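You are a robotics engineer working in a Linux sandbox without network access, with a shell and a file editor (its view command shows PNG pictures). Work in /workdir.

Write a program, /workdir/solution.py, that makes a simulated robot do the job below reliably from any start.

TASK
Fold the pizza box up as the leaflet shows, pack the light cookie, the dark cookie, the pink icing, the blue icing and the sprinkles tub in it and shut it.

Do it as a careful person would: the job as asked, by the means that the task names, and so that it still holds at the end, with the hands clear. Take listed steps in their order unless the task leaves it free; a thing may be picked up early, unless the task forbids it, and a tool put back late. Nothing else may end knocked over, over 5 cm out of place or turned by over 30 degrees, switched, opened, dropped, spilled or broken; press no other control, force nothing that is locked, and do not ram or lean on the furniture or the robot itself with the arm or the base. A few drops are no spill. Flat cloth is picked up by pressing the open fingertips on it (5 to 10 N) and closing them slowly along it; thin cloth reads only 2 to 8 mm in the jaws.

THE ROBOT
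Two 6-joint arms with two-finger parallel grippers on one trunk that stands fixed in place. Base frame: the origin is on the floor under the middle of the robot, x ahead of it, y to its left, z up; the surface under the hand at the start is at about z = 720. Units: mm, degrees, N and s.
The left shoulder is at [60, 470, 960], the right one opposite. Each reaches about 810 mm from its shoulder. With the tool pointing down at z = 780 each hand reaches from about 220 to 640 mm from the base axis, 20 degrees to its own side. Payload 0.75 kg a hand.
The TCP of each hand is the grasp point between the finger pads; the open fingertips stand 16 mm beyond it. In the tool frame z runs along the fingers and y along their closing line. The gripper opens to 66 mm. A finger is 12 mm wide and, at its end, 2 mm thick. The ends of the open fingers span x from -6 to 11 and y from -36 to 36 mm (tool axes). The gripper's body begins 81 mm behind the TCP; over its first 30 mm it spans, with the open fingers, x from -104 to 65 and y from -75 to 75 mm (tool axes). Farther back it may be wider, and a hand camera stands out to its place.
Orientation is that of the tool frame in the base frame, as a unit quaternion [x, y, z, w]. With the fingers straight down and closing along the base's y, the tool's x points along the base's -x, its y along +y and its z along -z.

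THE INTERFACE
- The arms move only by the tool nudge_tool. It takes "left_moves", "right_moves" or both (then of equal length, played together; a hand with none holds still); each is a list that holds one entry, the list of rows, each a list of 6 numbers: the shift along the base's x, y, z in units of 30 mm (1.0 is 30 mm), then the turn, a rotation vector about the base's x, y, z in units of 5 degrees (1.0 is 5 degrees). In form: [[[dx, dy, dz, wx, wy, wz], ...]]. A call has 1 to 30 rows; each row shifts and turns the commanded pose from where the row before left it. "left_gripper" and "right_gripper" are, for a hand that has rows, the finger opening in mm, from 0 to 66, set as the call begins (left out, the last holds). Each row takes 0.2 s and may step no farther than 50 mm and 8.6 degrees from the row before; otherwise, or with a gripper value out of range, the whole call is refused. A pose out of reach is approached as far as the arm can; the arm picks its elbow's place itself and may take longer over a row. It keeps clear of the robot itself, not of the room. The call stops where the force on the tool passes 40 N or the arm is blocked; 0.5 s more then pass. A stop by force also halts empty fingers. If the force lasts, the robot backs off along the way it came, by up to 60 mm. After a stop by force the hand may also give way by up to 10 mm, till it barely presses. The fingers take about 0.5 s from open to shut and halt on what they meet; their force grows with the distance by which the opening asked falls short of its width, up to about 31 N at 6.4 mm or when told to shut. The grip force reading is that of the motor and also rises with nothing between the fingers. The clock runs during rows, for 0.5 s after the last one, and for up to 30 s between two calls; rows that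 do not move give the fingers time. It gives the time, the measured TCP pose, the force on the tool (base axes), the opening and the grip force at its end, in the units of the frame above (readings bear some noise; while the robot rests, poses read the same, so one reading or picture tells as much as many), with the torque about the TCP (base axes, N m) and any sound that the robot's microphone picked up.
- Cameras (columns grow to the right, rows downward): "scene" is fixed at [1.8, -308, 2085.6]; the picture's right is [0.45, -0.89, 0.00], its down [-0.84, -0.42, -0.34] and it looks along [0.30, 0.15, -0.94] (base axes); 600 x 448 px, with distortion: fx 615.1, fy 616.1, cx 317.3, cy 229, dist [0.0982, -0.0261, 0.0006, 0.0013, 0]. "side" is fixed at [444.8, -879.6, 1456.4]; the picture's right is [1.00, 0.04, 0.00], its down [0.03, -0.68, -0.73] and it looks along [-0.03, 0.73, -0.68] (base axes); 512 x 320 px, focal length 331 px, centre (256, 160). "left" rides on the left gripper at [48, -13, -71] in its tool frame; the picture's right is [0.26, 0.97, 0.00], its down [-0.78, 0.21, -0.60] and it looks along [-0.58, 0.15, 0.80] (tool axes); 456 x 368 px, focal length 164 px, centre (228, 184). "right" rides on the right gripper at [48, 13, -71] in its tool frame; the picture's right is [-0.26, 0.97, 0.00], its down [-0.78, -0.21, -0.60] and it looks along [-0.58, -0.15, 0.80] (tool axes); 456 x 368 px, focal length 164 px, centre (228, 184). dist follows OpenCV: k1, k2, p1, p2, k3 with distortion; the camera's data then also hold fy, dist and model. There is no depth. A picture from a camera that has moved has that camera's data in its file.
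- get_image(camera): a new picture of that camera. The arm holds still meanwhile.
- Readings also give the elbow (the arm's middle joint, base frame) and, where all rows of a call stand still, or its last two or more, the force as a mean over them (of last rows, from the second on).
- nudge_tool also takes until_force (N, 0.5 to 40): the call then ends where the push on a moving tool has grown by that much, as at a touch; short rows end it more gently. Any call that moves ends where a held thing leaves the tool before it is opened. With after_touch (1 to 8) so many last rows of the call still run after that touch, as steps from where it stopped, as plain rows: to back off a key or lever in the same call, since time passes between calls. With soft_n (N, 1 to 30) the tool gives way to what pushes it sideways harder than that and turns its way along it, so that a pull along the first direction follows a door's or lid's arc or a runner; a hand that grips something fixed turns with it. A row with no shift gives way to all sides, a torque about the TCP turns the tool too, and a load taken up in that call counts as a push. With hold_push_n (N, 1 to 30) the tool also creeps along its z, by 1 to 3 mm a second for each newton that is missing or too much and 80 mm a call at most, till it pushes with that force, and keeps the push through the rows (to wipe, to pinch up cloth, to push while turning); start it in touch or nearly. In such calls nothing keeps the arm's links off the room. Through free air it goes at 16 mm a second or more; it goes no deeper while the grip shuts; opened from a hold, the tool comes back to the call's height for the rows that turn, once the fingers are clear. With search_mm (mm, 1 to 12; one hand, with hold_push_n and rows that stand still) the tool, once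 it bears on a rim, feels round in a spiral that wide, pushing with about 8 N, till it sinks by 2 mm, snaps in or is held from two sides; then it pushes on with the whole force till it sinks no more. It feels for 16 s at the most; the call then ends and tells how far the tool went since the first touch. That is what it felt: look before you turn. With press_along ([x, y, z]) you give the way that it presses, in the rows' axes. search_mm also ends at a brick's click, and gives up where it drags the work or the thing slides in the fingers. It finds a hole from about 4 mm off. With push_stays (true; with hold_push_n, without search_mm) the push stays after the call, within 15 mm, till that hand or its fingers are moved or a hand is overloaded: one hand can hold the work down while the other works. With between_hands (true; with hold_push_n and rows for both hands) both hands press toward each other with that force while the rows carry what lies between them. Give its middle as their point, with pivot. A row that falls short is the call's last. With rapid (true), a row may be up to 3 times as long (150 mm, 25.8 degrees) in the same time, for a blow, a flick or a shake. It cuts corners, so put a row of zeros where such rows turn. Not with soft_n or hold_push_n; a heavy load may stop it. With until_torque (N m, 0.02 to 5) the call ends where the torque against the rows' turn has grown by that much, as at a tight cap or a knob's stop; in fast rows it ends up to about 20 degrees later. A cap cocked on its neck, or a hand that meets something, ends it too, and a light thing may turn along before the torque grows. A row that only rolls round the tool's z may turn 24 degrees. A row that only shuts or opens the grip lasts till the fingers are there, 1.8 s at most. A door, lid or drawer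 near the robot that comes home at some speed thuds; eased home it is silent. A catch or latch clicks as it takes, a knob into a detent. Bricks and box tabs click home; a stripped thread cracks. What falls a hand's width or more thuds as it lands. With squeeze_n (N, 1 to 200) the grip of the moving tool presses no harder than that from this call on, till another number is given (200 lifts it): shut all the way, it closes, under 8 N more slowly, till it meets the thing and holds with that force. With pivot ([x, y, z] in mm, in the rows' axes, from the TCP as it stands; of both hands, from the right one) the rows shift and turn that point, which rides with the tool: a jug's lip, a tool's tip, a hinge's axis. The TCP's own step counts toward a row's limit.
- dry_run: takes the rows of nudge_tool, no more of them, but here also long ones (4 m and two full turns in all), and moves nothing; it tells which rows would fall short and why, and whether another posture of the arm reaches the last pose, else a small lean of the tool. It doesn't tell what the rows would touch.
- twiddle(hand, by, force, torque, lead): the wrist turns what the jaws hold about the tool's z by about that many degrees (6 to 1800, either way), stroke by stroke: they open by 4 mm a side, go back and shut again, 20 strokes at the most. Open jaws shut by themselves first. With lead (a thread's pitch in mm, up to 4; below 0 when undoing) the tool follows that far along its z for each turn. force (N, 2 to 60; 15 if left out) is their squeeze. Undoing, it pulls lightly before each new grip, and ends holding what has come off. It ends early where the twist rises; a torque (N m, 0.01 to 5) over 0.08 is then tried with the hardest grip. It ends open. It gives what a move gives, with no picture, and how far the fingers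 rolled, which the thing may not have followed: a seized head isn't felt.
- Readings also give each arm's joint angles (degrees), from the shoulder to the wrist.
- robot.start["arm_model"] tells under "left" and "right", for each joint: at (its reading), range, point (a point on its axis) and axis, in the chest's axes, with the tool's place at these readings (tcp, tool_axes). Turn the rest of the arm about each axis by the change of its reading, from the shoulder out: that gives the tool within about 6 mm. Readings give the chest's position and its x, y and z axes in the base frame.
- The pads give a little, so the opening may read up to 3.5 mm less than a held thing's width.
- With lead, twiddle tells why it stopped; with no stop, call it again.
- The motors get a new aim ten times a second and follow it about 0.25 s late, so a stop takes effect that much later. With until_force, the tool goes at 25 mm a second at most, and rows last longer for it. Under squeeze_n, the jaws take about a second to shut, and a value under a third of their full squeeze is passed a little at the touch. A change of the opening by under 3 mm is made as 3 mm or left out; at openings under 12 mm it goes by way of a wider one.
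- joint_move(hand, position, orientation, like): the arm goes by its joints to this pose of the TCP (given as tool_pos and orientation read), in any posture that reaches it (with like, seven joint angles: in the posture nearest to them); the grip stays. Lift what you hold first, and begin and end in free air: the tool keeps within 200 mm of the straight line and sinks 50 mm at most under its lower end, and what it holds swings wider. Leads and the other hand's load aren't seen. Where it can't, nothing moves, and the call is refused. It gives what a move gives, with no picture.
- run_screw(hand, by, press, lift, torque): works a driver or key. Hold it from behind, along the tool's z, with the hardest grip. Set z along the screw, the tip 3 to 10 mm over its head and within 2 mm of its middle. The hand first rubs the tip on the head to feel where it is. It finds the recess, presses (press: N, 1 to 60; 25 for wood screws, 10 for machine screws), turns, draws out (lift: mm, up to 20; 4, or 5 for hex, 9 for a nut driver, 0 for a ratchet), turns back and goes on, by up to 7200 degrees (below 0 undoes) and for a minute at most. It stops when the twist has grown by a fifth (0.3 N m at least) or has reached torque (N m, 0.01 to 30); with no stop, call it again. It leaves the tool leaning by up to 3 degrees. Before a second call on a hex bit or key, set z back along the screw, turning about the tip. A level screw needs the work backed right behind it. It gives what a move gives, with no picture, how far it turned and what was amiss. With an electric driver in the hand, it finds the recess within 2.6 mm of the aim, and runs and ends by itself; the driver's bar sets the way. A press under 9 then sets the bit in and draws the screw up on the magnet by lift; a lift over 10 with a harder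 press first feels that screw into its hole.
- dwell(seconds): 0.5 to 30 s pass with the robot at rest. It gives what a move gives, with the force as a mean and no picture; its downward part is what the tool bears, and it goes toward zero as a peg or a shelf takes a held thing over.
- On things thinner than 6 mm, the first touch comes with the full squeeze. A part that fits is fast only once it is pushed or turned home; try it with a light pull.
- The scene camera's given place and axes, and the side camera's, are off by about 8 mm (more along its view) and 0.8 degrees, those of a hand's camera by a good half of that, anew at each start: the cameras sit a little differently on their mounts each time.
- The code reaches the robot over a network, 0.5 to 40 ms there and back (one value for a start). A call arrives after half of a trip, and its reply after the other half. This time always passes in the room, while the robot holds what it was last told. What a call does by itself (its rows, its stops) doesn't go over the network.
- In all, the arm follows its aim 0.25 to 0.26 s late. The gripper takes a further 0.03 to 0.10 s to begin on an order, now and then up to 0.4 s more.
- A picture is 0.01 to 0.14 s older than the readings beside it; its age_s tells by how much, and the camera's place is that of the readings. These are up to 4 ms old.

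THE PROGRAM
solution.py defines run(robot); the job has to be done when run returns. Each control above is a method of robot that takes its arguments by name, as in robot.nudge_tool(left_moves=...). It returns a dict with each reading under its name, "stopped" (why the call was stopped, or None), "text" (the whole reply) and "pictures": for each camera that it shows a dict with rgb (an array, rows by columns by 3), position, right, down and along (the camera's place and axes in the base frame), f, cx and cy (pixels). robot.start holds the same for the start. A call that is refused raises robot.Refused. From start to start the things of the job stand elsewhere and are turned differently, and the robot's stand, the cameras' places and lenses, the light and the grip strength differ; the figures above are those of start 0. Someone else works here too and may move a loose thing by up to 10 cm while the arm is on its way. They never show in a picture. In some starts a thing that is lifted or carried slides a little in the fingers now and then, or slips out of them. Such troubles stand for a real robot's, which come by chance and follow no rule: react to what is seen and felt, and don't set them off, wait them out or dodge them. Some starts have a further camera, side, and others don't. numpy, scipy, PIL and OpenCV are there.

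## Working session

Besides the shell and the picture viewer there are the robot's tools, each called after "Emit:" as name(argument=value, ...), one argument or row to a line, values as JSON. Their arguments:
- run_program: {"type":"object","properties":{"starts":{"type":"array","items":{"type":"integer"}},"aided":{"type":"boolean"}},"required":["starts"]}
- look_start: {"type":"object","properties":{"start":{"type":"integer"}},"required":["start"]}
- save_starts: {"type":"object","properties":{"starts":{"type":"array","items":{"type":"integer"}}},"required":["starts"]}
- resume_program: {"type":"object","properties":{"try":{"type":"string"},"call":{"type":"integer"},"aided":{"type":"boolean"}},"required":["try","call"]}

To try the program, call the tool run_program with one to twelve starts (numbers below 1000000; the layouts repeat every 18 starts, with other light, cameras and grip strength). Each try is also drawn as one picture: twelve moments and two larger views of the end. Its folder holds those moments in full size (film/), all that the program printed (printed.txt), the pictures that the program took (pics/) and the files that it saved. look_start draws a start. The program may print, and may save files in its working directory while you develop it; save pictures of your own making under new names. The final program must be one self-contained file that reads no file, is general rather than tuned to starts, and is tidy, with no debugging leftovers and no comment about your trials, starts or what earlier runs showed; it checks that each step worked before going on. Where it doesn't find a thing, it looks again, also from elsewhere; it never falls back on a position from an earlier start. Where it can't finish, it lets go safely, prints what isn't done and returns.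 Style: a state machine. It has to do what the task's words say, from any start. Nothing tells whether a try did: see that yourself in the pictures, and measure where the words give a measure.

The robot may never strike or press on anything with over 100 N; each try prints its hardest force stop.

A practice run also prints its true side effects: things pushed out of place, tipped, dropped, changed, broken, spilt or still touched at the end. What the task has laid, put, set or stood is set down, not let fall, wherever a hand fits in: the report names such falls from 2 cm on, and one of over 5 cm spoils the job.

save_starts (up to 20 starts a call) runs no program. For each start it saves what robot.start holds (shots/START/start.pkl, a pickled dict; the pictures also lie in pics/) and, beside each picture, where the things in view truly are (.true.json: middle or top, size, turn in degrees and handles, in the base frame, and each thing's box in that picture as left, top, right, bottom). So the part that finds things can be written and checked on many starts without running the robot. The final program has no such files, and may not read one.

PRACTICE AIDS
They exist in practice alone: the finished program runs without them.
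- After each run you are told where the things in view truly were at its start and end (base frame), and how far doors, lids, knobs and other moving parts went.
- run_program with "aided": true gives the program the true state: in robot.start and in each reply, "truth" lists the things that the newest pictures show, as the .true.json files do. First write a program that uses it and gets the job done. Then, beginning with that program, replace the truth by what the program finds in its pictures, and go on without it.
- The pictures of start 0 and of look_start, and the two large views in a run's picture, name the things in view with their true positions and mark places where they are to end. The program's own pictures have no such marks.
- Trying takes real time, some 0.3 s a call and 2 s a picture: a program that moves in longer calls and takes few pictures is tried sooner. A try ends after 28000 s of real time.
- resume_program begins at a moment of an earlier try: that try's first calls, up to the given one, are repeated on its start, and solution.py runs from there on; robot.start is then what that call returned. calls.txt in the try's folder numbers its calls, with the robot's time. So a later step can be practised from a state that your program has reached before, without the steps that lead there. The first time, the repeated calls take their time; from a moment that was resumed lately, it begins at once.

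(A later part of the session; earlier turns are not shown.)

```bash
cd /workdir && cat src/a_geometry.py src/b_arm.py src/c_card.py
```

```text
"""Fold a pizza box from its flat blank, pack five things from the tray into it and shut it.

The robot first calibrates its arms and cameras on the flat blank. From then on a hinged model of
the card is fitted to the pictures after every action, and a state machine picks the next action
from what it sees. Units are mm, degrees, N and s.
"""
from collections import Counter, namedtuple
from contextlib import suppress

import cv2
import numpy as np
from scipy.spatial.transform import Rotation


# ---------------------------------------------------------------------------------------- geometry

X, Y, Z = np.eye(3)
TABLE = 720.
DOWN = np.diag([-1., 1., -1.])


class Trouble(Exception):
    """An action went otherwise than planned."""


class Unreachable(Trouble):
    """An action can't be done with the work where it lies."""


class Slipped(Trouble):
    """What the fingers held has left them."""


def vec(*values):
    return np.array(values, float)


def unit(v):
    return v / np.linalg.norm(v, axis=-1, keepdims=True)


def cos_sin(angle):
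    return np.cos(np.radians(angle)), np.sin(np.radians(angle))


def turn(v):
    """The rotation matrix of a rotation vector."""
    return cv2.Rodrigues(np.radians(v))[0]


def turn_of(R):
    """The rotation vector of a rotation matrix."""
    return np.degrees(Rotation.from_matrix(R).as_rotvec())


def tool_axes(closing, pointing):
    """The orientation of a hand whose fingers point and close along these directions."""
    z = unit(pointing)
    y = unit(closing - z * (closing @ z))
    return np.c_[np.cross(y, z), y, z]


def slide(direction):
    """The twist of a shift by one millimetre."""
    return np.r_[direction, 0, 0, 0]


def spin(axis, point):
    """The twist of a turn by one degree about an axis through a point."""
    return np.radians(np.r_[np.cross(point, axis), axis])


def freedoms(R, point):
    """The six twists along and about the axes of a frame."""
    return [slide(axis) for axis in R.T] + [spin(axis, point) for axis in R.T]


# ---------------------------------------------------------------------------------------- the arms
# A pose is (the point between the fingertips, the tool's axes). An arm's fault is the errors of its
# six joints' zeros, then the shift and the turn of its foot.

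SHOULDER = {'left': vec(60, 470, 960), 'right': vec(60, -470, 960)}
JOINT_SIGN = {'left': vec(-1, 1, 1, -1, 1, -1), 'right': np.ones(6)}
UPPER_ARM, FOREARM, HAND = vec(59.62, 0, 299.98), 300., 199.8
TIP = vec(4, 0, 16)
FAULTLESS = np.zeros(12)
FLANGE = np.array([[0, 0, 1], [0, 1, 0], [-1, 0, 0.]])
LOWEST, HIGHEST = vec(-170, -100, 5, -170, 12, -172), vec(170, 67, 170, 170, 123, 172)
HULL = vec((0, 33, 0, 20), (0, -33, 0, 20), (-4, 70, -106, 22), (-4, -70, -106, 22), (-94, 0, -111, 35),
           (51, 0, -101, 32), (-4, 0, -146, 45), (-4, 0, -216, 40))     # balls round the hand: x, y, z, radius
HEADROOM = {'left': 20, 'right': -14}               # of the hand's body over the table; the left works over the tray
SAG = vec(0, .15, .13, .45, .45, 0)                 # degrees per N m of gravity
GIVE = vec(.35, .1, .11, .35, .5, 2.)               # degrees per N m of push
FRICTION = vec(.18, .45, .55, .22, .3, .25)         # degrees by which a moving joint trails


def links(hand, q, fault=FAULTLESS):
    """The pose at these joint readings, a point on each joint's axis, and the axes."""
    q, shoulder = q + fault[:6], SHOULDER[hand] + fault[6:9]
    waist = turn(fault[9:]) @ turn(q[0] * Z)
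    upper = waist @ turn(q[1] * Y)
    fore = upper @ turn((q[2] - 90) * Y)
    rolled = fore @ turn(q[3] * X)
    flange = rolled @ turn(q[4] * Y) @ turn(q[5] * X)
    elbow = shoulder + upper @ UPPER_ARM
    wrist = elbow + FOREARM * fore[:, 0]
    R = flange @ FLANGE
    return ((wrist + R @ (TIP + HAND * Z), R), np.array([shoulder] * 2 + [elbow] + [wrist] * 3),
            np.array([waist[:, 2], upper[:, 1], fore[:, 1], fore[:, 0], rolled[:, 1], flange[:, 0]]))


def joints_for(hand, pose, fault):
    """The joint readings that give a pose, or None where it is out of reach."""
    foot = turn(fault[9:]).T
    R = foot @ pose[1]
    wrist = foot @ (pose[0] - SHOULDER[hand] - fault[6:9]) - R @ (TIP + HAND * Z)
    out, span, upper = np.hypot(*wrist[:2]), np.linalg.norm(wrist), np.linalg.norm(UPPER_ARM)
    if not 100 < span < upper + FOREARM:
        return None
    rise = np.arctan2(wrist[2], out) + np.arccos((upper ** 2 + span ** 2 - FOREARM ** 2) / (2 * upper * span))
    waist, shoulder, pitch = np.degrees([np.arctan2(wrist[1], wrist[0]), np.arctan2(UPPER_ARM[2], UPPER_ARM[0]) - rise,
                                         np.arctan2(upper * np.sin(rise) - wrist[2], out - upper * np.cos(rise))])
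    M = (turn(waist * Z) @ turn(pitch * Y)).T @ R @ FLANGE.T
    bends = np.arctan2(M[1, 0], -M[2, 0]), np.arccos(np.clip(M[0, 0], -1, 1)), np.arctan2(M[0, 1], M[0, 2])
    return vec(waist, shoulder, pitch + 90 - shoulder, *np.degrees(bends)) - fault[:6]


def weight_torques(hand, q):
    """What the arm's own weight puts on each joint, in N m."""
    (_, R), points, axes = links(hand, q)
    shoulder, elbow, wrist = points[1:4]
    masses = ((.8, .3 * shoulder + .7 * elbow), (.8, .65 * elbow + .35 * wrist), (.32, .15 * elbow + .85 * wrist),
              (.41, wrist + 50 * R[:, 2]), (.45, wrist + 110 * R[:, 2] - 12 * R[:, 0]))
    torques = np.zeros(6)
    for last, (mass, centre) in enumerate(masses, 2):
        torques[:last] += (np.cross(centre - points[:last], -9.81e-3 * mass * Z) * axes[:last]).sum(1)
    return torques


def hull(pose):
    """The middles of the balls that enclose the hand."""
    return pose[0] + HULL[:, :3] @ pose[1].T


def shifted(pose, shift):
    return pose[0] + shift, pose[1]


def drawn_back(pose, distance):
    """The pose moved back along the fingers."""
    return shifted(pose, -distance * pose[1][:, 2])


def blend(first, last, share):
    """The pose that lies this share of the way between two."""
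    return first[0] + share * (last[0] - first[0]), turn(share * turn_of(last[1] @ first[1].T)) @ first[1]


def between(first, last, count):
    return [blend(first, last, share) for share in np.linspace(0, 1, count)]


class Arm:
    """Moves one hand, making up for its joints' zero errors, their sag and their friction."""

    def __init__(self, robot, hand, fault):
        self.robot, self.hand, self.fault, self.reading = robot, hand, fault, robot.start
        self.longer, self.clicks = 0., 0
        self.resume()

    def resume(self):
        """Takes the arm's measured posture as its aim."""
        self.q, self.way, self.trim, self.push = self.joints, np.zeros(6), np.zeros(6), np.zeros(3)
        self.command = links(self.hand, self.feed())[0]

    @property
    def joints(self):
        return np.delete(self.reading[self.hand + '_joint angles'], 2) * JOINT_SIGN[self.hand]

    @property
    def gap(self):
        return self.reading[self.hand + '_finger_gap']

    @property
    def pose(self):
        return self.pose_at(self.joints)

    @property
    def aim(self):
        return self.pose_at(self.q)

    def pose_at(self, q):
        return drawn_back(links(self.hand, q, self.fault)[0], -self.longer)

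    def joints_at(self, pose):
        return joints_for(self.hand, drawn_back(pose, self.longer), self.fault)

    def margin(self, pose):
        """How far a pose is from the joints' limits and from the robot's frame; below 0 it can't be had."""
        q = self.joints_at(pose)
        if q is None:
            return -99.
        x, y, z = hull(pose).T
        too_low = TABLE + HEADROOM[self.hand] - (z - HULL[:, 3])[2:].min()
        if too_low > 0:
            return -too_low / 2
        beam = np.hypot(np.maximum(x - 150, 0), np.maximum(z - 833, 0)) - 30
        pedestal = np.hypot(x - 60, y - SHOULDER[self.hand][1]) - 110
        trunk = np.hypot(np.maximum(x - 120, 0), np.maximum(abs(y) - 80, 0)) - 30
        return min((q - LOWEST).min(), (HIGHEST - q).min(), (np.array([beam, pedestal, trunk]) - HULL[:, 3]).min() / 2)

    def easiest(self, plan, styles, allowed=lambda poses: True, least=1, enough=22):
        """The style for which the arm best reaches all the poses of plan(*style), and those poses."""
        best = None
        for style in styles:
            poses = plan(*style)
            if all(self.margin(pose) > least for pose in poses) and allowed(poses):
                best, least = (style, poses), min(map(self.margin, poses))
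                if least > enough:
                    break
        if best is None:
            raise Unreachable(f'the {self.hand} hand finds no way to reach the work')
        return best

    def solve(self, pose):
        if self.margin(pose) < -3:
            raise Trouble(f'the {self.hand} hand cannot reach {pose[0].round()}')
        return self.joints_at(pose)

    def feed(self):
        """The joint angles to ask for so that the arm comes to rest at its aim, with its push."""
        (tip, _), points, axes = links(self.hand, self.q)
        weight = weight_torques(self.hand, self.q)
        friction = FRICTION + vec(0, .085 * abs(weight[1]), 0, 0, 0, 0)
        push = np.cross(axes, tip - points) @ self.push / 1000
        return self.q - SAG * weight + friction * self.way + GIVE * push + self.trim

    def note(self, reading):
        self.reading = reading
        self.clicks += sum(line.count('click') for line in reading['text'].splitlines() if line.startswith('heard'))
        if reading['stopped']:
            self.resume()
            if 'left the tool' in reading['stopped']:
                raise Slipped(f'the {self.hand} hand has lost its hold')
            raise Trouble(f'the {self.hand} hand was stopped')

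    def jump(self, pose):
        """Goes through free air by the joints."""
        q = self.solve(pose)
        self.q, self.way, self.trim, self.push = q, np.sign(q - self.joints), np.zeros(6), np.zeros(3)
        asked = self.feed()
        tip, R = self.command = links(self.hand, asked)[0]
        self.note(self.robot.joint_move(
            hand=self.hand, position=(tip - R @ TIP).tolist(), orientation=Rotation.from_matrix(R).as_quat().tolist(),
            like=np.insert(asked * JOINT_SIGN[self.hand], 2, 0).tolist()))

    def rows(self):
        """The rows that lead from the last command to the present aim."""
        (tip, R), (last_tip, last_R) = links(self.hand, self.feed())[0], self.command
        shift, swing = tip - last_tip - (R - last_R) @ TIP, turn_of(R @ last_R.T)
        count = int(max(np.linalg.norm(shift) / 49, np.linalg.norm(swing) / 8.5)) + 1
        self.command = tip, R
        return [(np.r_[shift / 30, swing / 5] / count).tolist()] * count

    def send(self, rows, gap=None, squeeze=200):
        grip = {} if gap is None else {self.hand + '_gripper': float(gap), 'squeeze_n': squeeze}
        for k in range(0, len(rows), 30):
            self.note(self.robot.nudge_tool(**{self.hand + '_moves': [rows[k:k + 30]]}, **grip))

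    def follow(self, poses, push=None, gap=None):
        """Goes through the poses, while its push (N, a vector) changes evenly to the one given."""
        postures = [self.solve(pose) for pose in poses]
        pushes = np.linspace(self.push, self.push if push is None else push, len(poses) + 1)[1:]
        rows = []
        for q, self.push in zip(postures, pushes):
            self.q, self.way = q, np.clip(self.way + (q - self.q) / .05, -1, 1)
            rows += self.rows()
        self.send(rows, gap)

    def line(self, pose, step=25, swing=6, **more):
        """Goes straight to a pose and slows down at the end."""
        here = self.aim
        count = int(max(np.linalg.norm(pose[0] - here[0]) / step, np.linalg.norm(turn_of(pose[1] @ here[1].T)) / swing)) + 1
        shares = np.r_[1:count, count - .35, count - .08, count] / count if count > 1 else [1]
        self.follow([blend(here, pose, share) for share in shares], **more)

    def shift(self, shift, **more):
        self.line(shifted(self.aim, shift), **more)

    def press(self, push):
        self.follow([self.aim], push)

    def bear(self, poses, push):
        """Goes through the poses and keeps up the push by following the work as it yields; gives that shift."""
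        way, sunk = unit(push), 0.
        for part in [poses[:1]] + [poses[k:k + 5] for k in range(0, len(poses), 5)]:
            self.follow([shifted(pose, sunk * way) for pose in part], push)
            sunk = np.clip(sunk + (self.pose[0] - self.aim[0]) @ way, 0, 9)
        return sunk * way

    def grip(self, gap, rows=2, squeeze=200):
        self.send([[0.] * 6] * rows, gap, squeeze)

    def hold(self, seconds):
        self.note(self.robot.dwell(seconds=seconds))

    def settle(self):
        """Works off what the joints still lack of their aim."""
        for _ in range(3):
            miss = self.q - self.joints
            off = abs(miss) > .12 * vec(1, 1, 1, 2, 2, 4)
            if not off.any():
                return
            self.trim += np.where(off & (np.sign(miss) == np.sign(self.way)), .8 * miss, 0)
            self.way = np.where(off, np.sign(miss), self.way)
            self.send(self.rows())


# ---------------------------------------------------------------------------------------- the card

NEAR, FAR = 1, -1       # the box's two sides, along its x axis
BACK, FRONT = 1, -1     # its two ends, along its y axis
HALF_THICKNESS = 1.5
WALL, LID = 48.2, 182.3
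HALF_WIDTH = 91.5
EARS = [('ear', side, end) for end in (FRONT, BACK) for side in (NEAR, FAR)]
CHAINS = ['front', 'ridge', 'inner'], ['back', 'lid']


def blank_parts():
    """name: (parent, point on the crease, direction away from the parent, outline) on the flat blank."""
    def whole(*half):
        return list(half) + [(-x, y) for x, y in half[::-1]]

    def handed(side, *outline):
        return [(side * x, y) for x, y in outline][::side]

    parts = {
        'base': (None, (0, 0), (0, 0), whole((91.5, -96.5), (91.5, 96.5))),
        'front': ('base', (0, -96.5), (0, -1), whole((91.5, -144.7), (91.5, -96.5))),
        'ridge': ('front', (0, -144.7), (0, -1), whole((88, -151.3), (91.5, -144.7))),
        'inner': ('ridge', (0, -151.3), (0, -1),
                  whole((33, -199), (33, -202), (66, -202), (66, -199), (86, -199), (88, -151.3))),
        'back': ('base', (0, 96.5), (0, 1), whole((91.5, 96.5), (91.5, 144.7))),
        'lid': ('back', (0, 144.7), (0, 1), whole((86.6, 144.7), (86.6, 327))),
        'flap': ('lid', (0, 327), (0, 1), whole((80, 327), (68, 368))),
    }
    for side in (NEAR, FAR):
        parts['side', side] = ('base', (side * 91.5, 0), (side, 0),
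                               handed(side, (91.5, -93.3), (139.5, -93.3), (139.5, 93.3), (91.5, 93.3)))
        parts['ear', side, FRONT] = (('side', side), (0, -93.3), (0, -1),
                                     handed(side, (94.5, -93.3), (94.5, -155), (126, -155), (137, -137), (137, -93.3)))
        parts['ear', side, BACK] = (('side', side), (0, 93.3), (0, 1),
                                    handed(side, (137, 93.3), (137, 131), (126, 149), (94.5, 149), (94.5, 93.3)))
        parts['wing', side] = ('lid', (side * 86.6, 0), (side, 0),
                               handed(side, (86.6, 149), (100, 158), (113, 173), (125, 195), (125, 306), (86.6, 320)))
    return parts


class Blank:
    """The flat blank: its parts, a map of them, and points along their cut edges and creases."""
    CORNER = vec(-150, -215)

    def __init__(self):
        parts = blank_parts()
        self.names = list(parts)
        self.parent = [self.names.index(p[0] or 'base') for p in parts.values()]
        self.crease = np.array([(*p[1], 0) for p in parts.values()], float)
        self.axis = np.cross([(*p[2], 0) for p in parts.values()], Z)
        self.carries = np.eye(len(parts), dtype=bool)
        for k in range(len(parts) - 1, 0, -1):
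            self.carries[self.parent[k]] |= self.carries[k]
        self.map = np.full((600, 300), -1, np.int16)
        for k, (*_, outline) in enumerate(parts.values()):
            cv2.fillPoly(self.map, [np.round(outline - self.CORNER).astype(np.int32)], k)
        marks = []
        for k, (*_, outline) in enumerate(parts.values()):
            for a, b in zip(np.array(outline), np.roll(outline, -1, 0)):
                length, along = np.linalg.norm(b - a), unit(b - a)
                out = vec(along[1], -along[0])
                for s in np.linspace(3, length - 3, int(length / 5.5)) if length > 11 else ():
                    beside = self.part_at(a + s * along + 1.8 * out)
                    in_slit = abs(a[0]) == abs(b[0]) == 94.5
                    if not in_slit and (beside < 0 or (k and beside == self.parent[k])):
                        marks.append((*(a + s * along), 0, *along, 0, k, beside >= 0))
        marks = np.array(marks)
        self.point, self.along = marks[:, :3], marks[:, 3:6]
        self.part, self.fold = marks[:, 6].astype(int), marks[:, 7] > 0

    def part_at(self, points):
        cell = np.clip(np.round(points - self.CORNER), 0, (299, 599)).astype(int)
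        return self.map[cell[..., 1], cell[..., 0]]


BLANK = Blank()


class Crease:
    """A crease: a point on it, the way its part points when flat, and the way that it folds."""

    def __init__(self, origin, out, up):
        self.origin, self.out, self.up, self.axis = origin, out, up, np.cross(out, up)

    def ray(self, angle):
        cos, sin = cos_sin(angle)
        return cos * self.out + sin * self.up

    def at(self, out, up, angle=0):
        """A point that turns with the part: so far along it, and so far off its inner face."""
        return self.origin + out * self.ray(angle) + up * self.ray(angle + 90)

    def hand(self, tip, lean, tilt=0, flip=1):
        """A pose closing across the crease: leaning about it, tilted along it, and either way round."""
        return tip, turn(tilt * self.ray(lean)) @ tool_axes(flip * self.ray(lean), -self.ray(lean + 90))


class Box:
    """Where the card lies (x, y, yaw) and how far each of its creases is folded."""

    def __init__(self, values):
        self.values = np.array(values, float)
        self.middle, self.yaw = vec(*self.values[:2], TABLE), self.values[2]
        self.axes = turn(self.yaw * Z)
        R, origin = [self.axes], [self.middle + HALF_THICKNESS * Z]
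        for parent, crease, axis, angle in zip(BLANK.parent[1:], BLANK.crease[1:], BLANK.axis[1:], self.values[3:]):
            R.append(R[parent] @ turn(angle * axis))
            origin.append(origin[parent] + (R[parent] - R[-1]) @ crease)
        self.R, self.origin = np.array(R), np.array(origin)

    @property
    def slope(self):
        """How steeply the back wall and the lid rise together."""
        return self['back'] + self['lid'] * LID / (LID + WALL)

    @property
    def can_rest(self):
        """Whether the card could stay like this: only what is locked in keeps a tight fold."""
        fold = self['ridge'] + self['inner']
        return (fold > 150 if self['front'] > 72 else fold < 122) and (self['lid'] > 72) == (self['back'] > 72)

    @staticmethod
    def flat(x, y, yaw):
        return Box(np.r_[x, y, yaw, np.zeros(len(BLANK.names) - 1)])

    @staticmethod
    def index(name):
        return BLANK.names.index(name) + 2

    def __getitem__(self, name):
        return self.values[self.index(name)]

    def with_angles(self, angles):
        values = self.values.copy()
        for name, angle in angles.items():
            values[self.index(name)] = angle
        return Box(values)

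    def sloped(self, slope):
        return self.with_angles({'back': slope, 'lid': 0})

    def placed(self, x, y, yaw):
        return Box(np.r_[x, y, yaw, self.values[3:]])

    def at(self, *point):
        """A point given in the box's frame, whose origin is on the table under the base's middle."""
        return self.middle + self.axes @ vec(*point)

    def crease(self, name, along=0):
        """A part's crease, with its origin at this place along it (as on the flat blank)."""
        k = BLANK.names.index(name)
        R, origin = self.R[BLANK.parent[k]], self.origin[BLANK.parent[k]]
        return Crease(origin + R @ (BLANK.crease[k] + along * abs(BLANK.axis[k])), R @ np.cross(Z, BLANK.axis[k]), R[:, 2])

    def points(self):
        """Points along all of its edges."""
        return self.origin[BLANK.part] + np.einsum('nij,nj->ni', self.R[BLANK.part], BLANK.point)

    def twists(self):
        """How the card moves with each of the values."""
        creases = [spin(R @ axis, origin + R @ crease)
                   for R, origin, axis, crease in zip(self.R, self.origin, BLANK.axis, BLANK.crease)]
        return np.array([slide(X), slide(Y), spin(Z, self.middle)] + creases[1:])

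    def slots_behind(self, points, eye):
        """Which of the points the eye sees against the dark slots in the base."""
        floor = points + (points - eye) * (points[:, 2:] - self.origin[0, 2]) / np.maximum(eye[2] - points[:, 2:], 1)
        x, y, _ = ((floor - self.middle) @ self.axes).T
        return (abs(abs(x) - 49.5) < 19) & (abs(y + 89.5) < 4.5)

    def hides(self, points, eye):
        """Which of the points some part of the card hides from the eye."""
        near = (points[None] - self.origin[:, None]) @ self.R
        far = (eye - self.origin)[:, None] @ self.R
        crosses = (near[..., 2] * far[..., 2] < 0) & (abs(near[..., 2]) > 2)
        share = near[..., 2:] / np.where(crosses[..., None], near[..., 2:] - far[..., 2:], 1)
        hit = BLANK.part_at((near + share * (far - near))[..., :2])
        return (crosses & (hit == np.arange(len(self.R))[:, None])).any(0)
```

```bash
cd /workdir && cat src/d_vision.py src/d_with_things.py src/e_bench.py
```

```text
# ---------------------------------------------------------------------------------------- seeing the card

STEADY = vec(.5, .5, .5, .12, .12, .12)     # how far a hand camera strays from its calibration


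class Rig:
    """The arms' faults and the errors of the cameras' mounts (a shift and a turn each), as one vector."""
    FAULT = {'left': slice(0, 12), 'right': slice(12, 24)}
    MOUNT = {'left': slice(24, 30), 'right': slice(30, 36), 'scene': slice(36, 42), 'side': slice(42, 48)}
    DOUBT = vec(*(2, 2, 2, 4, 2.5, 3.5, 5, 5, 3, .4, .4, 0) * 2, *(6, 6, 8, .5, .5, .5) * 2, *(8, 8, 15, .8, .8, .8) * 2)

    def __init__(self, start):
        self.values, self.nominal = np.zeros(len(self.DOUBT)), {}
        for camera, picture in start['pictures'].items():
            eye = vec(*picture['position'])
            R = Rotation.from_matrix(np.c_[picture['right'], picture['down'], picture['along']]).as_matrix()
            if camera in SHOULDER:
                tool = Rotation.from_quat(start[camera + '_orientation']).as_matrix()
                eye, R = (eye - start[camera + '_tool_pos']) @ tool - TIP, tool.T @ R
            self.nominal[camera] = eye, R

    def camera_pose(self, camera, joints):
        """The camera's place and axes, and how it moves with each of the values."""
        eye, R = self.nominal[camera]
        twists = np.zeros((len(self.values), 6))
        if camera in SHOULDER:
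            (tip, tool), points, axes = links(camera, joints, self.values[self.FAULT[camera]])
            eye, R = tip + tool @ eye, tool @ R
            twists[self.FAULT[camera]] = [*map(spin, axes, points), *freedoms(np.eye(3), points[0])]
        error = self.values[self.MOUNT[camera]]
        eye, R = eye + R @ error[:3], R @ turn(error[3:])
        twists[self.MOUNT[camera]] = freedoms(R, eye)
        return eye, R, twists


class View:
    """A picture, prepared for finding edges, and the pose of the camera that took it."""

    def __init__(self, rig, camera, picture, joints=None):
        self.rig, self.camera, self.joints, self.slack = rig, camera, joints, np.zeros(6)
        self.rgb = np.ascontiguousarray(picture['rgb'])
        self.focal = vec(picture['f'], picture.get('fy', picture['f']))
        self.centre = vec(picture['cx'], picture['cy']) - .5
        self.distortion = vec(*picture.get('dist', (0,) * 5))
        brightest = self.rgb.max(2)
        dark = (brightest < .36 * np.percentile(brightest, 92)).astype(np.uint8)
        robot = cv2.dilate(cv2.erode(dark, np.ones((7, 7))), np.ones((15, 15)))
        self.clear = (1 - robot).astype(np.float32)
        self.clear[:3] = self.clear[-3:] = self.clear[:, :3] = self.clear[:, -3:] = 0
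        self.level = np.log(cv2.GaussianBlur(self.rgb[..., 1:].mean(2, dtype=np.float32), (0, 0), .7) + 20)
        self.faint = .025 + 2.5 * np.median(abs(self.level[2:] - self.level[:-2])[robot[1:-1] == 0])
        self.place()

    def place(self):
        """Sets the camera's pose from the rig and this view's own slack."""
        eye, R, self.twists = self.rig.camera_pose(self.camera, self.joints)
        self.eye, self.R = eye + R @ self.slack[:3], R @ turn(self.slack[3:])

    def project(self, points):
        local = (points - self.eye) @ self.R
        x, y = np.moveaxis(np.clip(local[..., :2] / np.maximum(local[..., 2:], 1), -1.6, 1.6), -1, 0)
        k1, k2, p1, p2, k3 = self.distortion
        r2 = x * x + y * y
        gain = 1 + r2 * (k1 + r2 * (k2 + r2 * k3))
        bent = (x * gain + 2 * p1 * x * y + p2 * (r2 + 2 * x * x), y * gain + p1 * (r2 + 2 * y * y) + 2 * p2 * x * y)
        return np.stack(bent, -1) * self.focal + self.centre

    @staticmethod
    def read(image, pixels):
        """The image's values at rows of pixels."""
        if not pixels.size:
            return np.zeros(pixels.shape[:2])
        return cv2.remap(image, pixels.astype(np.float32), None, cv2.INTER_LINEAR, borderMode=cv2.BORDER_CONSTANT)

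    def strength(self, response):
        """From 0 for no edge to 1 for a plain one."""
        response = np.maximum(response, 0) ** 2
        return response / (response + self.faint ** 2)

    def edge_maps(self, spread):
        """For each of eight directions, where an edge across it is within so many pixels."""
        down, right = np.gradient(2 * self.level)
        disc = cv2.getStructuringElement(cv2.MORPH_ELLIPSE, (2 * spread + 1,) * 2)
        maps = []
        for c, s in zip(*cos_sin(np.arange(8) * 22.5)):
            across = abs(c * right + s * down) - abs(c * down - s * right)
            near = cv2.dilate((self.strength(across) * self.clear).astype(np.float32), disc)
            maps.append((cv2.GaussianBlur(near, (0, 0), spread / 2) - cv2.GaussianBlur(near, (0, 0), 4 * spread)) * self.clear)
        return np.array(maps)


class Edges:
    """The card's edges that a view would show: cut edges, as steps or dark strips, and outer folds."""

    def __init__(self, box, view, chosen=slice(None), masked=True):
        part, fold = BLANK.part[chosen], BLANK.fold[chosen]
        R = box.R[part]
        point = box.points()[chosen]
        along, face = np.einsum('nij,nj->ni', R, BLANK.along[chosen]), R[:, :, 2]
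        other = box.R[np.take(BLANK.parent, part), :, 2]
        sight = unit(view.eye - point)
        out = np.cross(along, face)
        facing = (sight * face).sum(1)
        strip = ~fold & ((sight * out).sum(1) > 0)
        convex = (np.minimum(facing, (sight * other).sum(1)) < -.05) & (box.values[part + 2] > 40)
        seen_face = face * np.sign(facing)[:, None]
        point += HALF_THICKNESS * np.where(fold[:, None], -unit(face + other + 1e-6), seen_face * ~strip[:, None])
        pixel, *nudged = view.project(point + np.r_[[0 * along], [along, out, seen_face]])
        tangent, outward, upward = nudged - pixel
        normal = unit(tangent[:, ::-1] * (1, -1) + 1e-9)
        normal *= np.where((normal * outward).sum(1) < 0, -1, 1)[:, None]
        width = 2 * HALF_THICKNESS * abs((normal * upward).sum(1)) * strip
        weight = np.minimum(np.linalg.norm(tangent, axis=1) / .4, 1) * np.where(fold, .5 * convex, 1)
        keep = (weight > 0) & ((point - view.eye) @ view.R[:, 2] > 30)
        keep &= ~box.hides(point, view.eye) & ~box.slots_behind(point, view.eye)
        if masked:
            keep &= view.read(view.clear, pixel[:, None])[:, 0] > .99
        self.view, self.part, self.point, self.weight = view, part[keep], point[keep], weight[keep]
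        self.pixel, self.normal, self.width = pixel[keep], normal[keep], width[keep]
        self.bright = (~fold & (strip | (seen_face[:, 2] > .8)))[keep]

    def response(self, offsets):
        """How plainly each edge shows at these distances across it."""
        half = self.width[:, None] / 2

        def level(shift):
            return self.view.read(self.view.level, self.pixel[:, None] + self.normal[:, None] * (offsets + shift)[..., None])

        inside, outside = level(-half - 1), level(half + 1)
        step = inside - level(-half + 1)
        step = np.where(self.bright[:, None], step, abs(step))
        line = np.minimum(inside, outside) - level(0 * half)
        return np.where(half > .25, np.maximum(.6 * step, 1.5 * line), step)

    def support(self):
        """How much the picture speaks for these edges, less what chance would give."""
        return self.weight @ (self.view.strength(self.response(vec(-.6, 0, .6)).max(1)) - .4)

    def match(self, reach):
        """For each edge: its miss in pixels, a weight, and how its pixel moves with a twist of the card."""
        offsets = np.arange(-reach - .5, reach + .6, .5)
        response = self.response(offsets)
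        liking = np.sqrt(np.maximum(response, 0)) * self.view.strength(response) * np.exp(-.5 * (offsets / reach) ** 2)
        liking[:, 1:-1] *= (response[:, 1:-1] >= response[:, :-2]) & (response[:, 1:-1] >= response[:, 2:])
        best = liking[:, 1:-1].argmax(1) + 1
        before, peak, after = (response[np.arange(len(best)), best + k] for k in (-1, 0, 1))
        miss = offsets[best] + .25 * np.clip((after - before) / np.maximum(2 * peak - before - after, 1e-6), -1, 1)
        weight = self.weight * self.view.strength(peak) * (liking[np.arange(len(best)), best] > 0)
        pull = np.einsum('kni,ni->nk', self.view.project(self.point + np.eye(3)[:, None]) - self.pixel, self.normal)
        return miss, weight, np.c_[pull, np.cross(self.point, pull)]

    def search(self, maps, pixels):
        """The coarse support for each of many placings, given as the pixels where the edges would be."""
        direction = np.round(np.degrees(np.arctan2(self.normal[:, 1], self.normal[:, 0])) / 22.5).astype(int) % 8
        cell = np.clip(np.round(pixels), 0, vec(*maps.shape[:0:-1]) - 1).astype(int)
        return maps[direction, cell[..., 1], cell[..., 0]] @ self.weight


def grid(*axes):
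    return np.stack(np.meshgrid(*axes), -1).reshape(-1, len(axes))


def locate(box, view, reach, swing):
    """The card as it is folded, at the place within reach (mm) and swing (degrees) where the view shows it."""
    for spread, step in ((3, 9), (1, 3)):
        maps = view.edge_maps(spread)
        shifts = grid(*[np.arange(-reach, reach + 1, step)] * 2, [0])
        found = []
        for yaw in box.yaw + np.arange(-swing, swing + .1, step / 4):
            edges = Edges(box.placed(*box.values[:2], yaw), view, slice(0, None, 3), masked=False)
            score = edges.search(maps, view.project(edges.point + shifts[:, None]))
            found.append((score.max(), *(box.middle + shifts[score.argmax()])[:2], yaw))
        box, reach, swing = box.placed(*max(found)[1:]), 15, 4.5
    return box


def fit(box, views, reaches, doubt=0., rig_doubt=0., slack_doubt=None, guess=None):
    """Fits the card's values, the rig and each view's slack to the edges, each as far as its doubt allows."""
    rig, size = views[0].rig, len(box.values)
    guess = box.values if guess is None else guess
    slack = [STEADY * (view.camera in SHOULDER) if slack_doubt is None else slack_doubt for view in views]
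    scale = np.r_[doubt + np.zeros(size), rig_doubt + np.zeros(len(rig.values)), np.ravel(slack)]
    first = size + len(rig.values)
    for reach in reaches:
        rows, misses, weights = [], [], []
        for k, view in enumerate(views):
            edges = Edges(box, view)
            miss, weight, pull = edges.match(reach)
            row = np.zeros((len(miss), len(scale)))
            row[:, :size] = pull @ box.twists().T * BLANK.carries[np.r_[0, 0, :size - 2]].T[edges.part]
            row[:, size:first] = -pull @ view.twists.T
            row[:, first + 6 * k:first + 6 * k + 6] = -pull @ np.transpose(freedoms(view.R, view.eye))
            rows.append(row * scale), misses.append(miss), weights.append(weight)
        J, miss, weight = map(np.concatenate, (rows, misses, weights))
        state = np.r_[box.values - guess, rig.values, np.ravel([view.slack for view in views])]
        state = state / np.where(scale > 0, scale, np.inf)
        step, stiffness = np.zeros(len(scale)), np.ones(len(scale))
        for spread in np.geomspace(reach / 2, max(reach / 6, .5), 5):
            trust = weight / (1 + ((miss - J @ step) / spread) ** 2) / (2 * spread) ** 2
            step = np.linalg.solve(J.T @ (J * trust[:, None]) + np.diag(stiffness), J.T @ (trust * miss) - stiffness * state)
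            strain = ((state + step)[first:].reshape(-1, 6) ** 2).mean(1)
            stiffness[first:] = np.repeat(1 / (1 + strain / 4), 6)
        step *= scale
        box = Box(box.values + step[:size])
        rig.values += step[size:first]
        for view, change in zip(views, step[first:].reshape(-1, 6)):
            view.slack += change
            view.place()
    return box


def agreement(box, views):
    """The share of the card's visible edges that the views bear out."""
    edges = [Edges(box, view) for view in views]
    return .4 + sum(e.support() for e in edges) / max(sum(e.weight.sum() for e in edges), 20)


def find_blank(view):
    """The flat blank in a view of the scene."""
    box = locate(Box.flat(400, -250, 180), view, 200, 60)
    box = fit(box, [view], (3, 2), np.r_[9, 9, 3, np.zeros(len(box.values) - 3)])
    if agreement(box, [view]) < .5:
        raise Trouble('the blank is not to be seen')
    return box


def register(box, view):
    """Gives a hand camera's view the slack that brings the card's edges onto those in its picture."""
    edges, maps = Edges(box, view, slice(0, None, 2), masked=False), view.edge_maps(3)
    swings = grid(np.arange(-13, 13.1, 1.3), np.arange(-13, 13.1, 1.3), np.arange(-8, 8.1, 2))
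    turned = view.R @ Rotation.from_rotvec(np.radians(-swings)).as_matrix() @ view.R.T
    found = []
    for closer in np.arange(-30, 31, 10):
        shift = closer * unit(edges.point.mean(0) - view.eye)
        score = edges.search(maps, view.project(view.eye + (edges.point - view.eye - shift) @ turned.transpose(0, 2, 1)))
        found.append((score.max(), *(shift @ view.R), *swings[score.argmax()]))
    view.slack += max(found)[1:]
    view.place()
    fit(box, [view], (8, 6, 4, 3, 2, 2), slack_doubt=vec(30, 30, 30, 6, 6, 6))


def calibrate(box, views):
    """Fits the rig to many views of the flat blank; gives the blank and the views that agree."""
    for view in views:
        if view.camera in SHOULDER:
            register(box, view)
    sure = [view for view in views if agreement(box, [view]) > .6]
    doubt = np.r_[50, 50, 5, np.zeros(len(box.values) - 3)]
    box = fit(box, sure or views, (3, 3, 3, 2), doubt, Rig.DOUBT)
    for view in views:
        view.slack[:] = 0
        view.place()
    box = fit(box, views, (5, 3, 2, 1.5), doubt, Rig.DOUBT)
    return box, [view for view in views if agreement(box, [view]) > .6]


def support(box, views, chosen=slice(None)):
    return sum(Edges(box, view, chosen).support() for view in views)


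def scan(box, views, names, expected, trust):
    """The card with a chain of creases at the angles that the views show; it takes evidence to leave the expected."""
    def score(box, chosen=slice(None)):
        surprise = sum(abs(box[name] - expected[name]) for name in names)
        return support(box, views, chosen) - min(surprise / 4, trust) - 99 * (not box.can_rest)

    carried = BLANK.carries[BLANK.names.index(names[0])][BLANK.part]
    ranges = [np.arange(0, 86, 21) if name == 'ridge' else np.arange(-18 if name in EARS + ['flap'] else -3, 115, 2 + len(names))
              for name in names]
    boxes = [box.with_angles(dict(zip(names, angles))) for angles in grid(*ranges)]
    boxes = sorted((box for box in boxes if box.can_rest), key=lambda box: -score(box, carried))
    return max([box, *boxes[:4 * len(names) ** 2]], key=score)


def track(expected, views, names=(), trust=99):
    """The card as the views show it, of which the first is the scene's. The named creases may be anywhere."""
    doubt = np.r_[30, 30, 10, np.full(len(BLANK.names) - 1, .7 * bool(names))]
    doubt[[Box.index(name) for name in names]] = 8
    for reach, swing in ((126, 36), (216, 90)):
        boxes = [fit(box, views, (5, 3, 2), doubt * (doubt > 8)) for box in (expected, locate(expected, views[0], reach, swing))]
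        box = max(boxes, key=lambda box: support(box, views))
        for chain in CHAINS:
            if set(chain) <= set(names):
                box = scan(box, views, chain, expected, trust)
        for _ in range(2):
            for name in names:
                box = scan(box, views, [name], expected, trust)
            box = fit(box, views, (3, 2, 1.5), doubt)
        if agreement(box, views) > .6:
            break
    return box


# ---------------------------------------------------------------------------------------- seeing the things
# A colour is the logarithms of red to green, of blue to green and of brightness, against the table's grey.

Thing = namedtuple('Thing', 'name colour slot radius height squeeze')
COOKIE, TUB = (27, 16, 4), (21, 23, 6)
THINGS = [Thing('light cookie', (.21, -.43, .05), (36, 40), *COOKIE),
          Thing('dark cookie', (.29, -.12, -.86), (36, -36), *COOKIE),
          Thing('pink icing', (.39, .19, -.05), (-47, 52), *TUB),
          Thing('blue icing', (-.5, .25, .05), (-29, 2), *TUB),
          Thing('sprinkles tub', (.12, -.85, .25), (-47, -48), *TUB)]
TEAL = (-.8, .02, -.3)
PALETTE = [thing.colour for thing in THINGS] + [TEAL, (-.45, .02, -.2), (0, 0, .2), (.03, -.04, -.5), (0, 0, -1.3)]
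TRAY_FLOOR, BOX_FLOOR = 4, 3
WORKTOP = vec(440, -100), vec(235, 440)      # middle and half size of the region where things are sought


def coloured(view, colour):
    """Where in the picture this is the nearest colour of the palette."""
    red, green, blue = np.moveaxis(np.log(view.rgb + 12.), 2, 0)
    seen = np.dstack([red - green, blue - green, green])
    grey = (np.hypot(red - green, blue - green) < .25) & (green > np.median(green))
    seen -= np.median(seen[grey], 0) if grey.any() else 0
    misses = [(((seen - entry) * (1, 1.3, .25)) ** 2).sum(2) for entry in PALETTE]
    return ((np.argmin(misses, 0) == PALETTE.index(colour)) & (np.min(misses, 0) < .4)).astype(np.float32)


def map_of(view, colour, middle, half, height):
    """A map, at a millimetre a cell, of where a colour lies at this height; and the cells' places."""
    xs, ys = (np.arange(m - h, m + h + 1) for m, h in zip(middle, half))
    places = np.dstack(np.meshgrid(xs, ys, [TABLE + height], indexing='ij'))
    return view.read(coloured(view, colour), view.project(places)), places


def find_thing(view, thing, middle, half, floor=TRAY_FLOOR):
    """Where a thing stands, as the place that most looks like a disc of its colour; None if there is none."""
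    shown, places = map_of(view, thing.colour, middle, np.add(half, 40), floor + .8 * thing.height)
    distance = np.hypot(*np.mgrid[-40:41, -40:41]) - (thing.radius - 2)
    disc, ring = np.clip(.5 - distance / 6, 0, 1), (distance > 5) & (distance < 12)
    score = cv2.filter2D(shown, -1, disc / disc.sum() - ring / ring.sum())[40:-40, 40:-40]
    best = places[40:-40, 40:-40].reshape(-1, 3)[score.argmax()]
    return vec(*best[:2], TABLE + floor) if score.max() > .4 else None


def find_tray(view):
    """The tray's corners."""
    shown, places = map_of(view, TEAL, *WORKTOP, 8)
    patches = cv2.findContours(cv2.morphologyEx((shown > .5).astype(np.uint8), cv2.MORPH_OPEN, np.ones((7, 7))),
                               cv2.RETR_EXTERNAL, cv2.CHAIN_APPROX_SIMPLE)[0]
    patches = [patch for patch in patches if cv2.contourArea(patch) > 1000]
    if not patches:
        raise Trouble('the tray is not to be seen')
    return (cv2.boxPoints(cv2.minAreaRect(np.concatenate(patches)))[:, ::-1] + places[0, 0, :2]).astype(np.float32)
# ---------------------------------------------------------------------------------------- looking and getting about

PARKED = {'left': (vec(350, 330, 985), DOWN), 'right': (vec(400, -680, 950), DOWN)}


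def gazing(target, R, distance):
    """The pose from which the hand's camera sees a target, clear of the fingers, at this distance."""
    return target - R @ (vec(44, 0, -87) + distance * unit(vec(-.15, 0, 1))), R


class Bench:
    """The two arms, the cameras and what is known of the card."""

    def __init__(self, robot):
        self.robot, self.rig = robot, Rig(robot.start)
        self.left, self.right = (Arm(robot, hand, self.rig.values[Rig.FAULT[hand]]) for hand in ('left', 'right'))
        self.box = Box.flat(400, -250, 180)
        self.stale, self.unsure, self.outcomes, self.trust = False, [], [{}], 99
        self.troubles, self.tray = 0, None

    def view(self, camera):
        arm = {'left': self.left, 'right': self.right}.get(camera)
        if arm:
            arm.grip(66, rows=1)
        return View(self.rig, camera, self.robot.get_image(camera=camera)['pictures'][camera], arm and arm.joints)

    def room(self, pose):
        """How far the hand would be from the card and from whatever is low on the table."""
        balls = hull(pose)
        to_card = np.linalg.norm(balls[:, None] - self.box.points(), axis=2).min(1)
        return (np.minimum(to_card, balls[:, 2] - TABLE - 25) - HULL[:, 3]).min()

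    def body_room(self, pose):
        """How far the hand's body, without its fingers, would be from the card."""
        return (np.linalg.norm(hull(pose)[2:, None] - self.box.points(), axis=2).min(1) - HULL[2:, 3]).min()

    def travel(self, arm, pose):
        """Takes an empty hand to a pose in free air, over the top of the card."""
        here = arm.aim
        needed = min(20, self.room(here) - 3, self.room(pose) - 3)
        for rise, fall in sorted(grid(*[np.arange(0, 161, 40)] * 2), key=sum):
            start, end = shifted(here, rise * Z), shifted(pose, fall * Z)
            if min(arm.margin(start) + 99 * (rise == 0), arm.margin(end)) < -3:
                continue
            way = np.linspace(arm.joints_at(start) if rise else arm.q, arm.joints_at(end), 16)
            if min(self.room(arm.pose_at(q)) for q in way) > needed:
                break
        else:
            raise Trouble(f'the {arm.hand} hand finds no free way')
        if rise:
            arm.line(start, step=45)
        try:
            arm.jump(end)
        except self.robot.Refused:
            for q in way[3::4]:
                arm.jump(arm.pose_at(q))
        if fall:
            arm.line(pose, step=45)

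    def park(self, arm):
        self.travel(arm, PARKED[arm.hand])

    def stations(self, arm, count):
        """A short tour of widely different postures from which the hand's camera sees the flat blank."""
        poses = []
        for y, distance, heading, tilt, way in grid((-130, 60, 250), (200, 290), np.arange(0, 360, 45), (0, 25, 45),
                                                    np.arange(0, 360, 60)):
            pose = gazing(self.box.at(0, y, 0), turn(tilt * vec(*cos_sin(way), 0)) @ turn(heading * Z) @ DOWN, distance)
            if arm.margin(pose) > 10 and self.room(pose) > 40 and (hull(pose)[:, 0] + HULL[:, 3]).max() < 600:
                poses.append(pose)
        q = np.array([arm.joints_at(pose) for pose in poses]) * vec(3, 2, 2, 1, 2, .7)
        chosen = [np.linalg.norm(q - q.mean(0), axis=1).argmin()]
        while len(chosen) < count:
            chosen.append(np.linalg.norm(q[:, None] - q[chosen], axis=2).min(1).argmax())
        tour = [chosen.pop(0)]
        while chosen:
            tour.append(chosen.pop(np.linalg.norm(q[chosen] - q[tour[-1]], axis=1).argmin()))
        return [poses[k] for k in tour]

    def feel_fingers(self):
        """Finds the right hand's true length by touching the blank."""
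        arm, heights = self.right, []
        arm.grip(0)
        for y in (-40, 120):
            def plan(x, heading):
                return [(self.box.at(x, y, z), turn(heading * Z) @ DOWN) for z in (70, 12, -2)]
            _, (above, near, under) = arm.easiest(plan, grid((0, 60, -60), (0, 45, -45)))
            self.travel(arm, above)
            arm.line(near)
            arm.line(under, step=5)
            heights.append(arm.pose[0][2] - TABLE - 2 * HALF_THICKNESS)
            arm.line(above)
        arm.longer += np.mean(heights)
        self.stale = True

    def look(self):
        """Finds the card anew; where creases have been worked on, the right hand's camera looks from two ends."""
        arm, views = self.right, []
        lid_work = any(BLANK.carries[BLANK.names.index('back'), BLANK.names.index(name)] for name in self.unsure)
        x = 50 * np.mean([name[1] for name in self.unsure if isinstance(name, tuple)] or [0])
        y = 170 if lid_work and self.box.slope < 70 else 0
        for tilt in ((30, -30), (15, -38), (38, -15))[self.troubles % 3] if self.unsure else ():
            def plan(lean, heading):
                R = turn(tilt * self.box.axes[:, 0]) @ turn((self.box.yaw + 180 + heading) * Z) @ turn(lean * Y) @ DOWN
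                return [gazing(self.box.at(x, y, 25 + y / 4), R, 270)]
            self.travel(arm, arm.easiest(plan, grid((0, -15, 15), (0, 25, -25)), enough=10)[1][0])
            views.append(self.view('right'))
        self.park(arm)
        views.insert(0, self.view('scene'))
        guesses = np.unique([self.box.with_angles(angles).values for angles in [{}] + self.outcomes * bool(self.unsure)], axis=0)
        box = max((track(Box(guess), views, self.unsure, self.trust) for guess in guesses), key=lambda box: support(box, views))
        if agreement(box, views) < .5:
            self.unsure = BLANK.names[1:]
            raise Trouble('the card is not to be seen as expected')
        self.box, self.stale, self.unsure = box, False, []

    def expect(self, *outcomes):
        """Notes how an action on some creases should leave them, and how else it may turn out."""
        self.box, self.outcomes = self.box.with_angles(outcomes[0]), list(outcomes)
        self.doubt(99)

    def doubt(self, trust=6):
        """Has the next look go into the creases that were last worked on, with this much trust in their outcome."""
        self.unsure = [name for name in BLANK.names if name in self.outcomes[0] or name in self.unsure]
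        self.stale, self.trust = True, trust

    def approach(self, arm, pose, gap):
        """Goes to the pose from which an action begins, and makes sure that the card has not been moved."""
        arm.grip(gap, rows=1)
        self.travel(arm, pose)
        self.stale = True
        seen = track(self.box, [self.view('scene')])
        if np.linalg.norm((seen.values - self.box.values)[:3] * (1, 1, 2)) > 5:
            raise Trouble('the card has been moved')

    def pin(self):
        """The left hand holds the box down by the ridge of its front wall."""
        def plan(pitch, roll, x, heading):
            pointing = self.box.axes @ turn(heading * Z) @ vec(0, *cos_sin(-pitch))
            on = self.box.at(x, -92, 50), tool_axes(np.cross(pointing, Z), pointing) @ turn(roll * Z)
            return [shifted(on, 45 * Z), on]

        arm = self.left
        _, (above, on) = arm.easiest(plan, grid((52, 45), (0, 90, -90), (0, 30, 60), (10, -10, 30, -30)))
        self.approach(arm, above, 0)
        arm.line(on, step=15)
        arm.press(-10 * Z)

    def unpin(self):
        self.left.shift(45 * Z, push=0 * Z)
        self.park(self.left)
```

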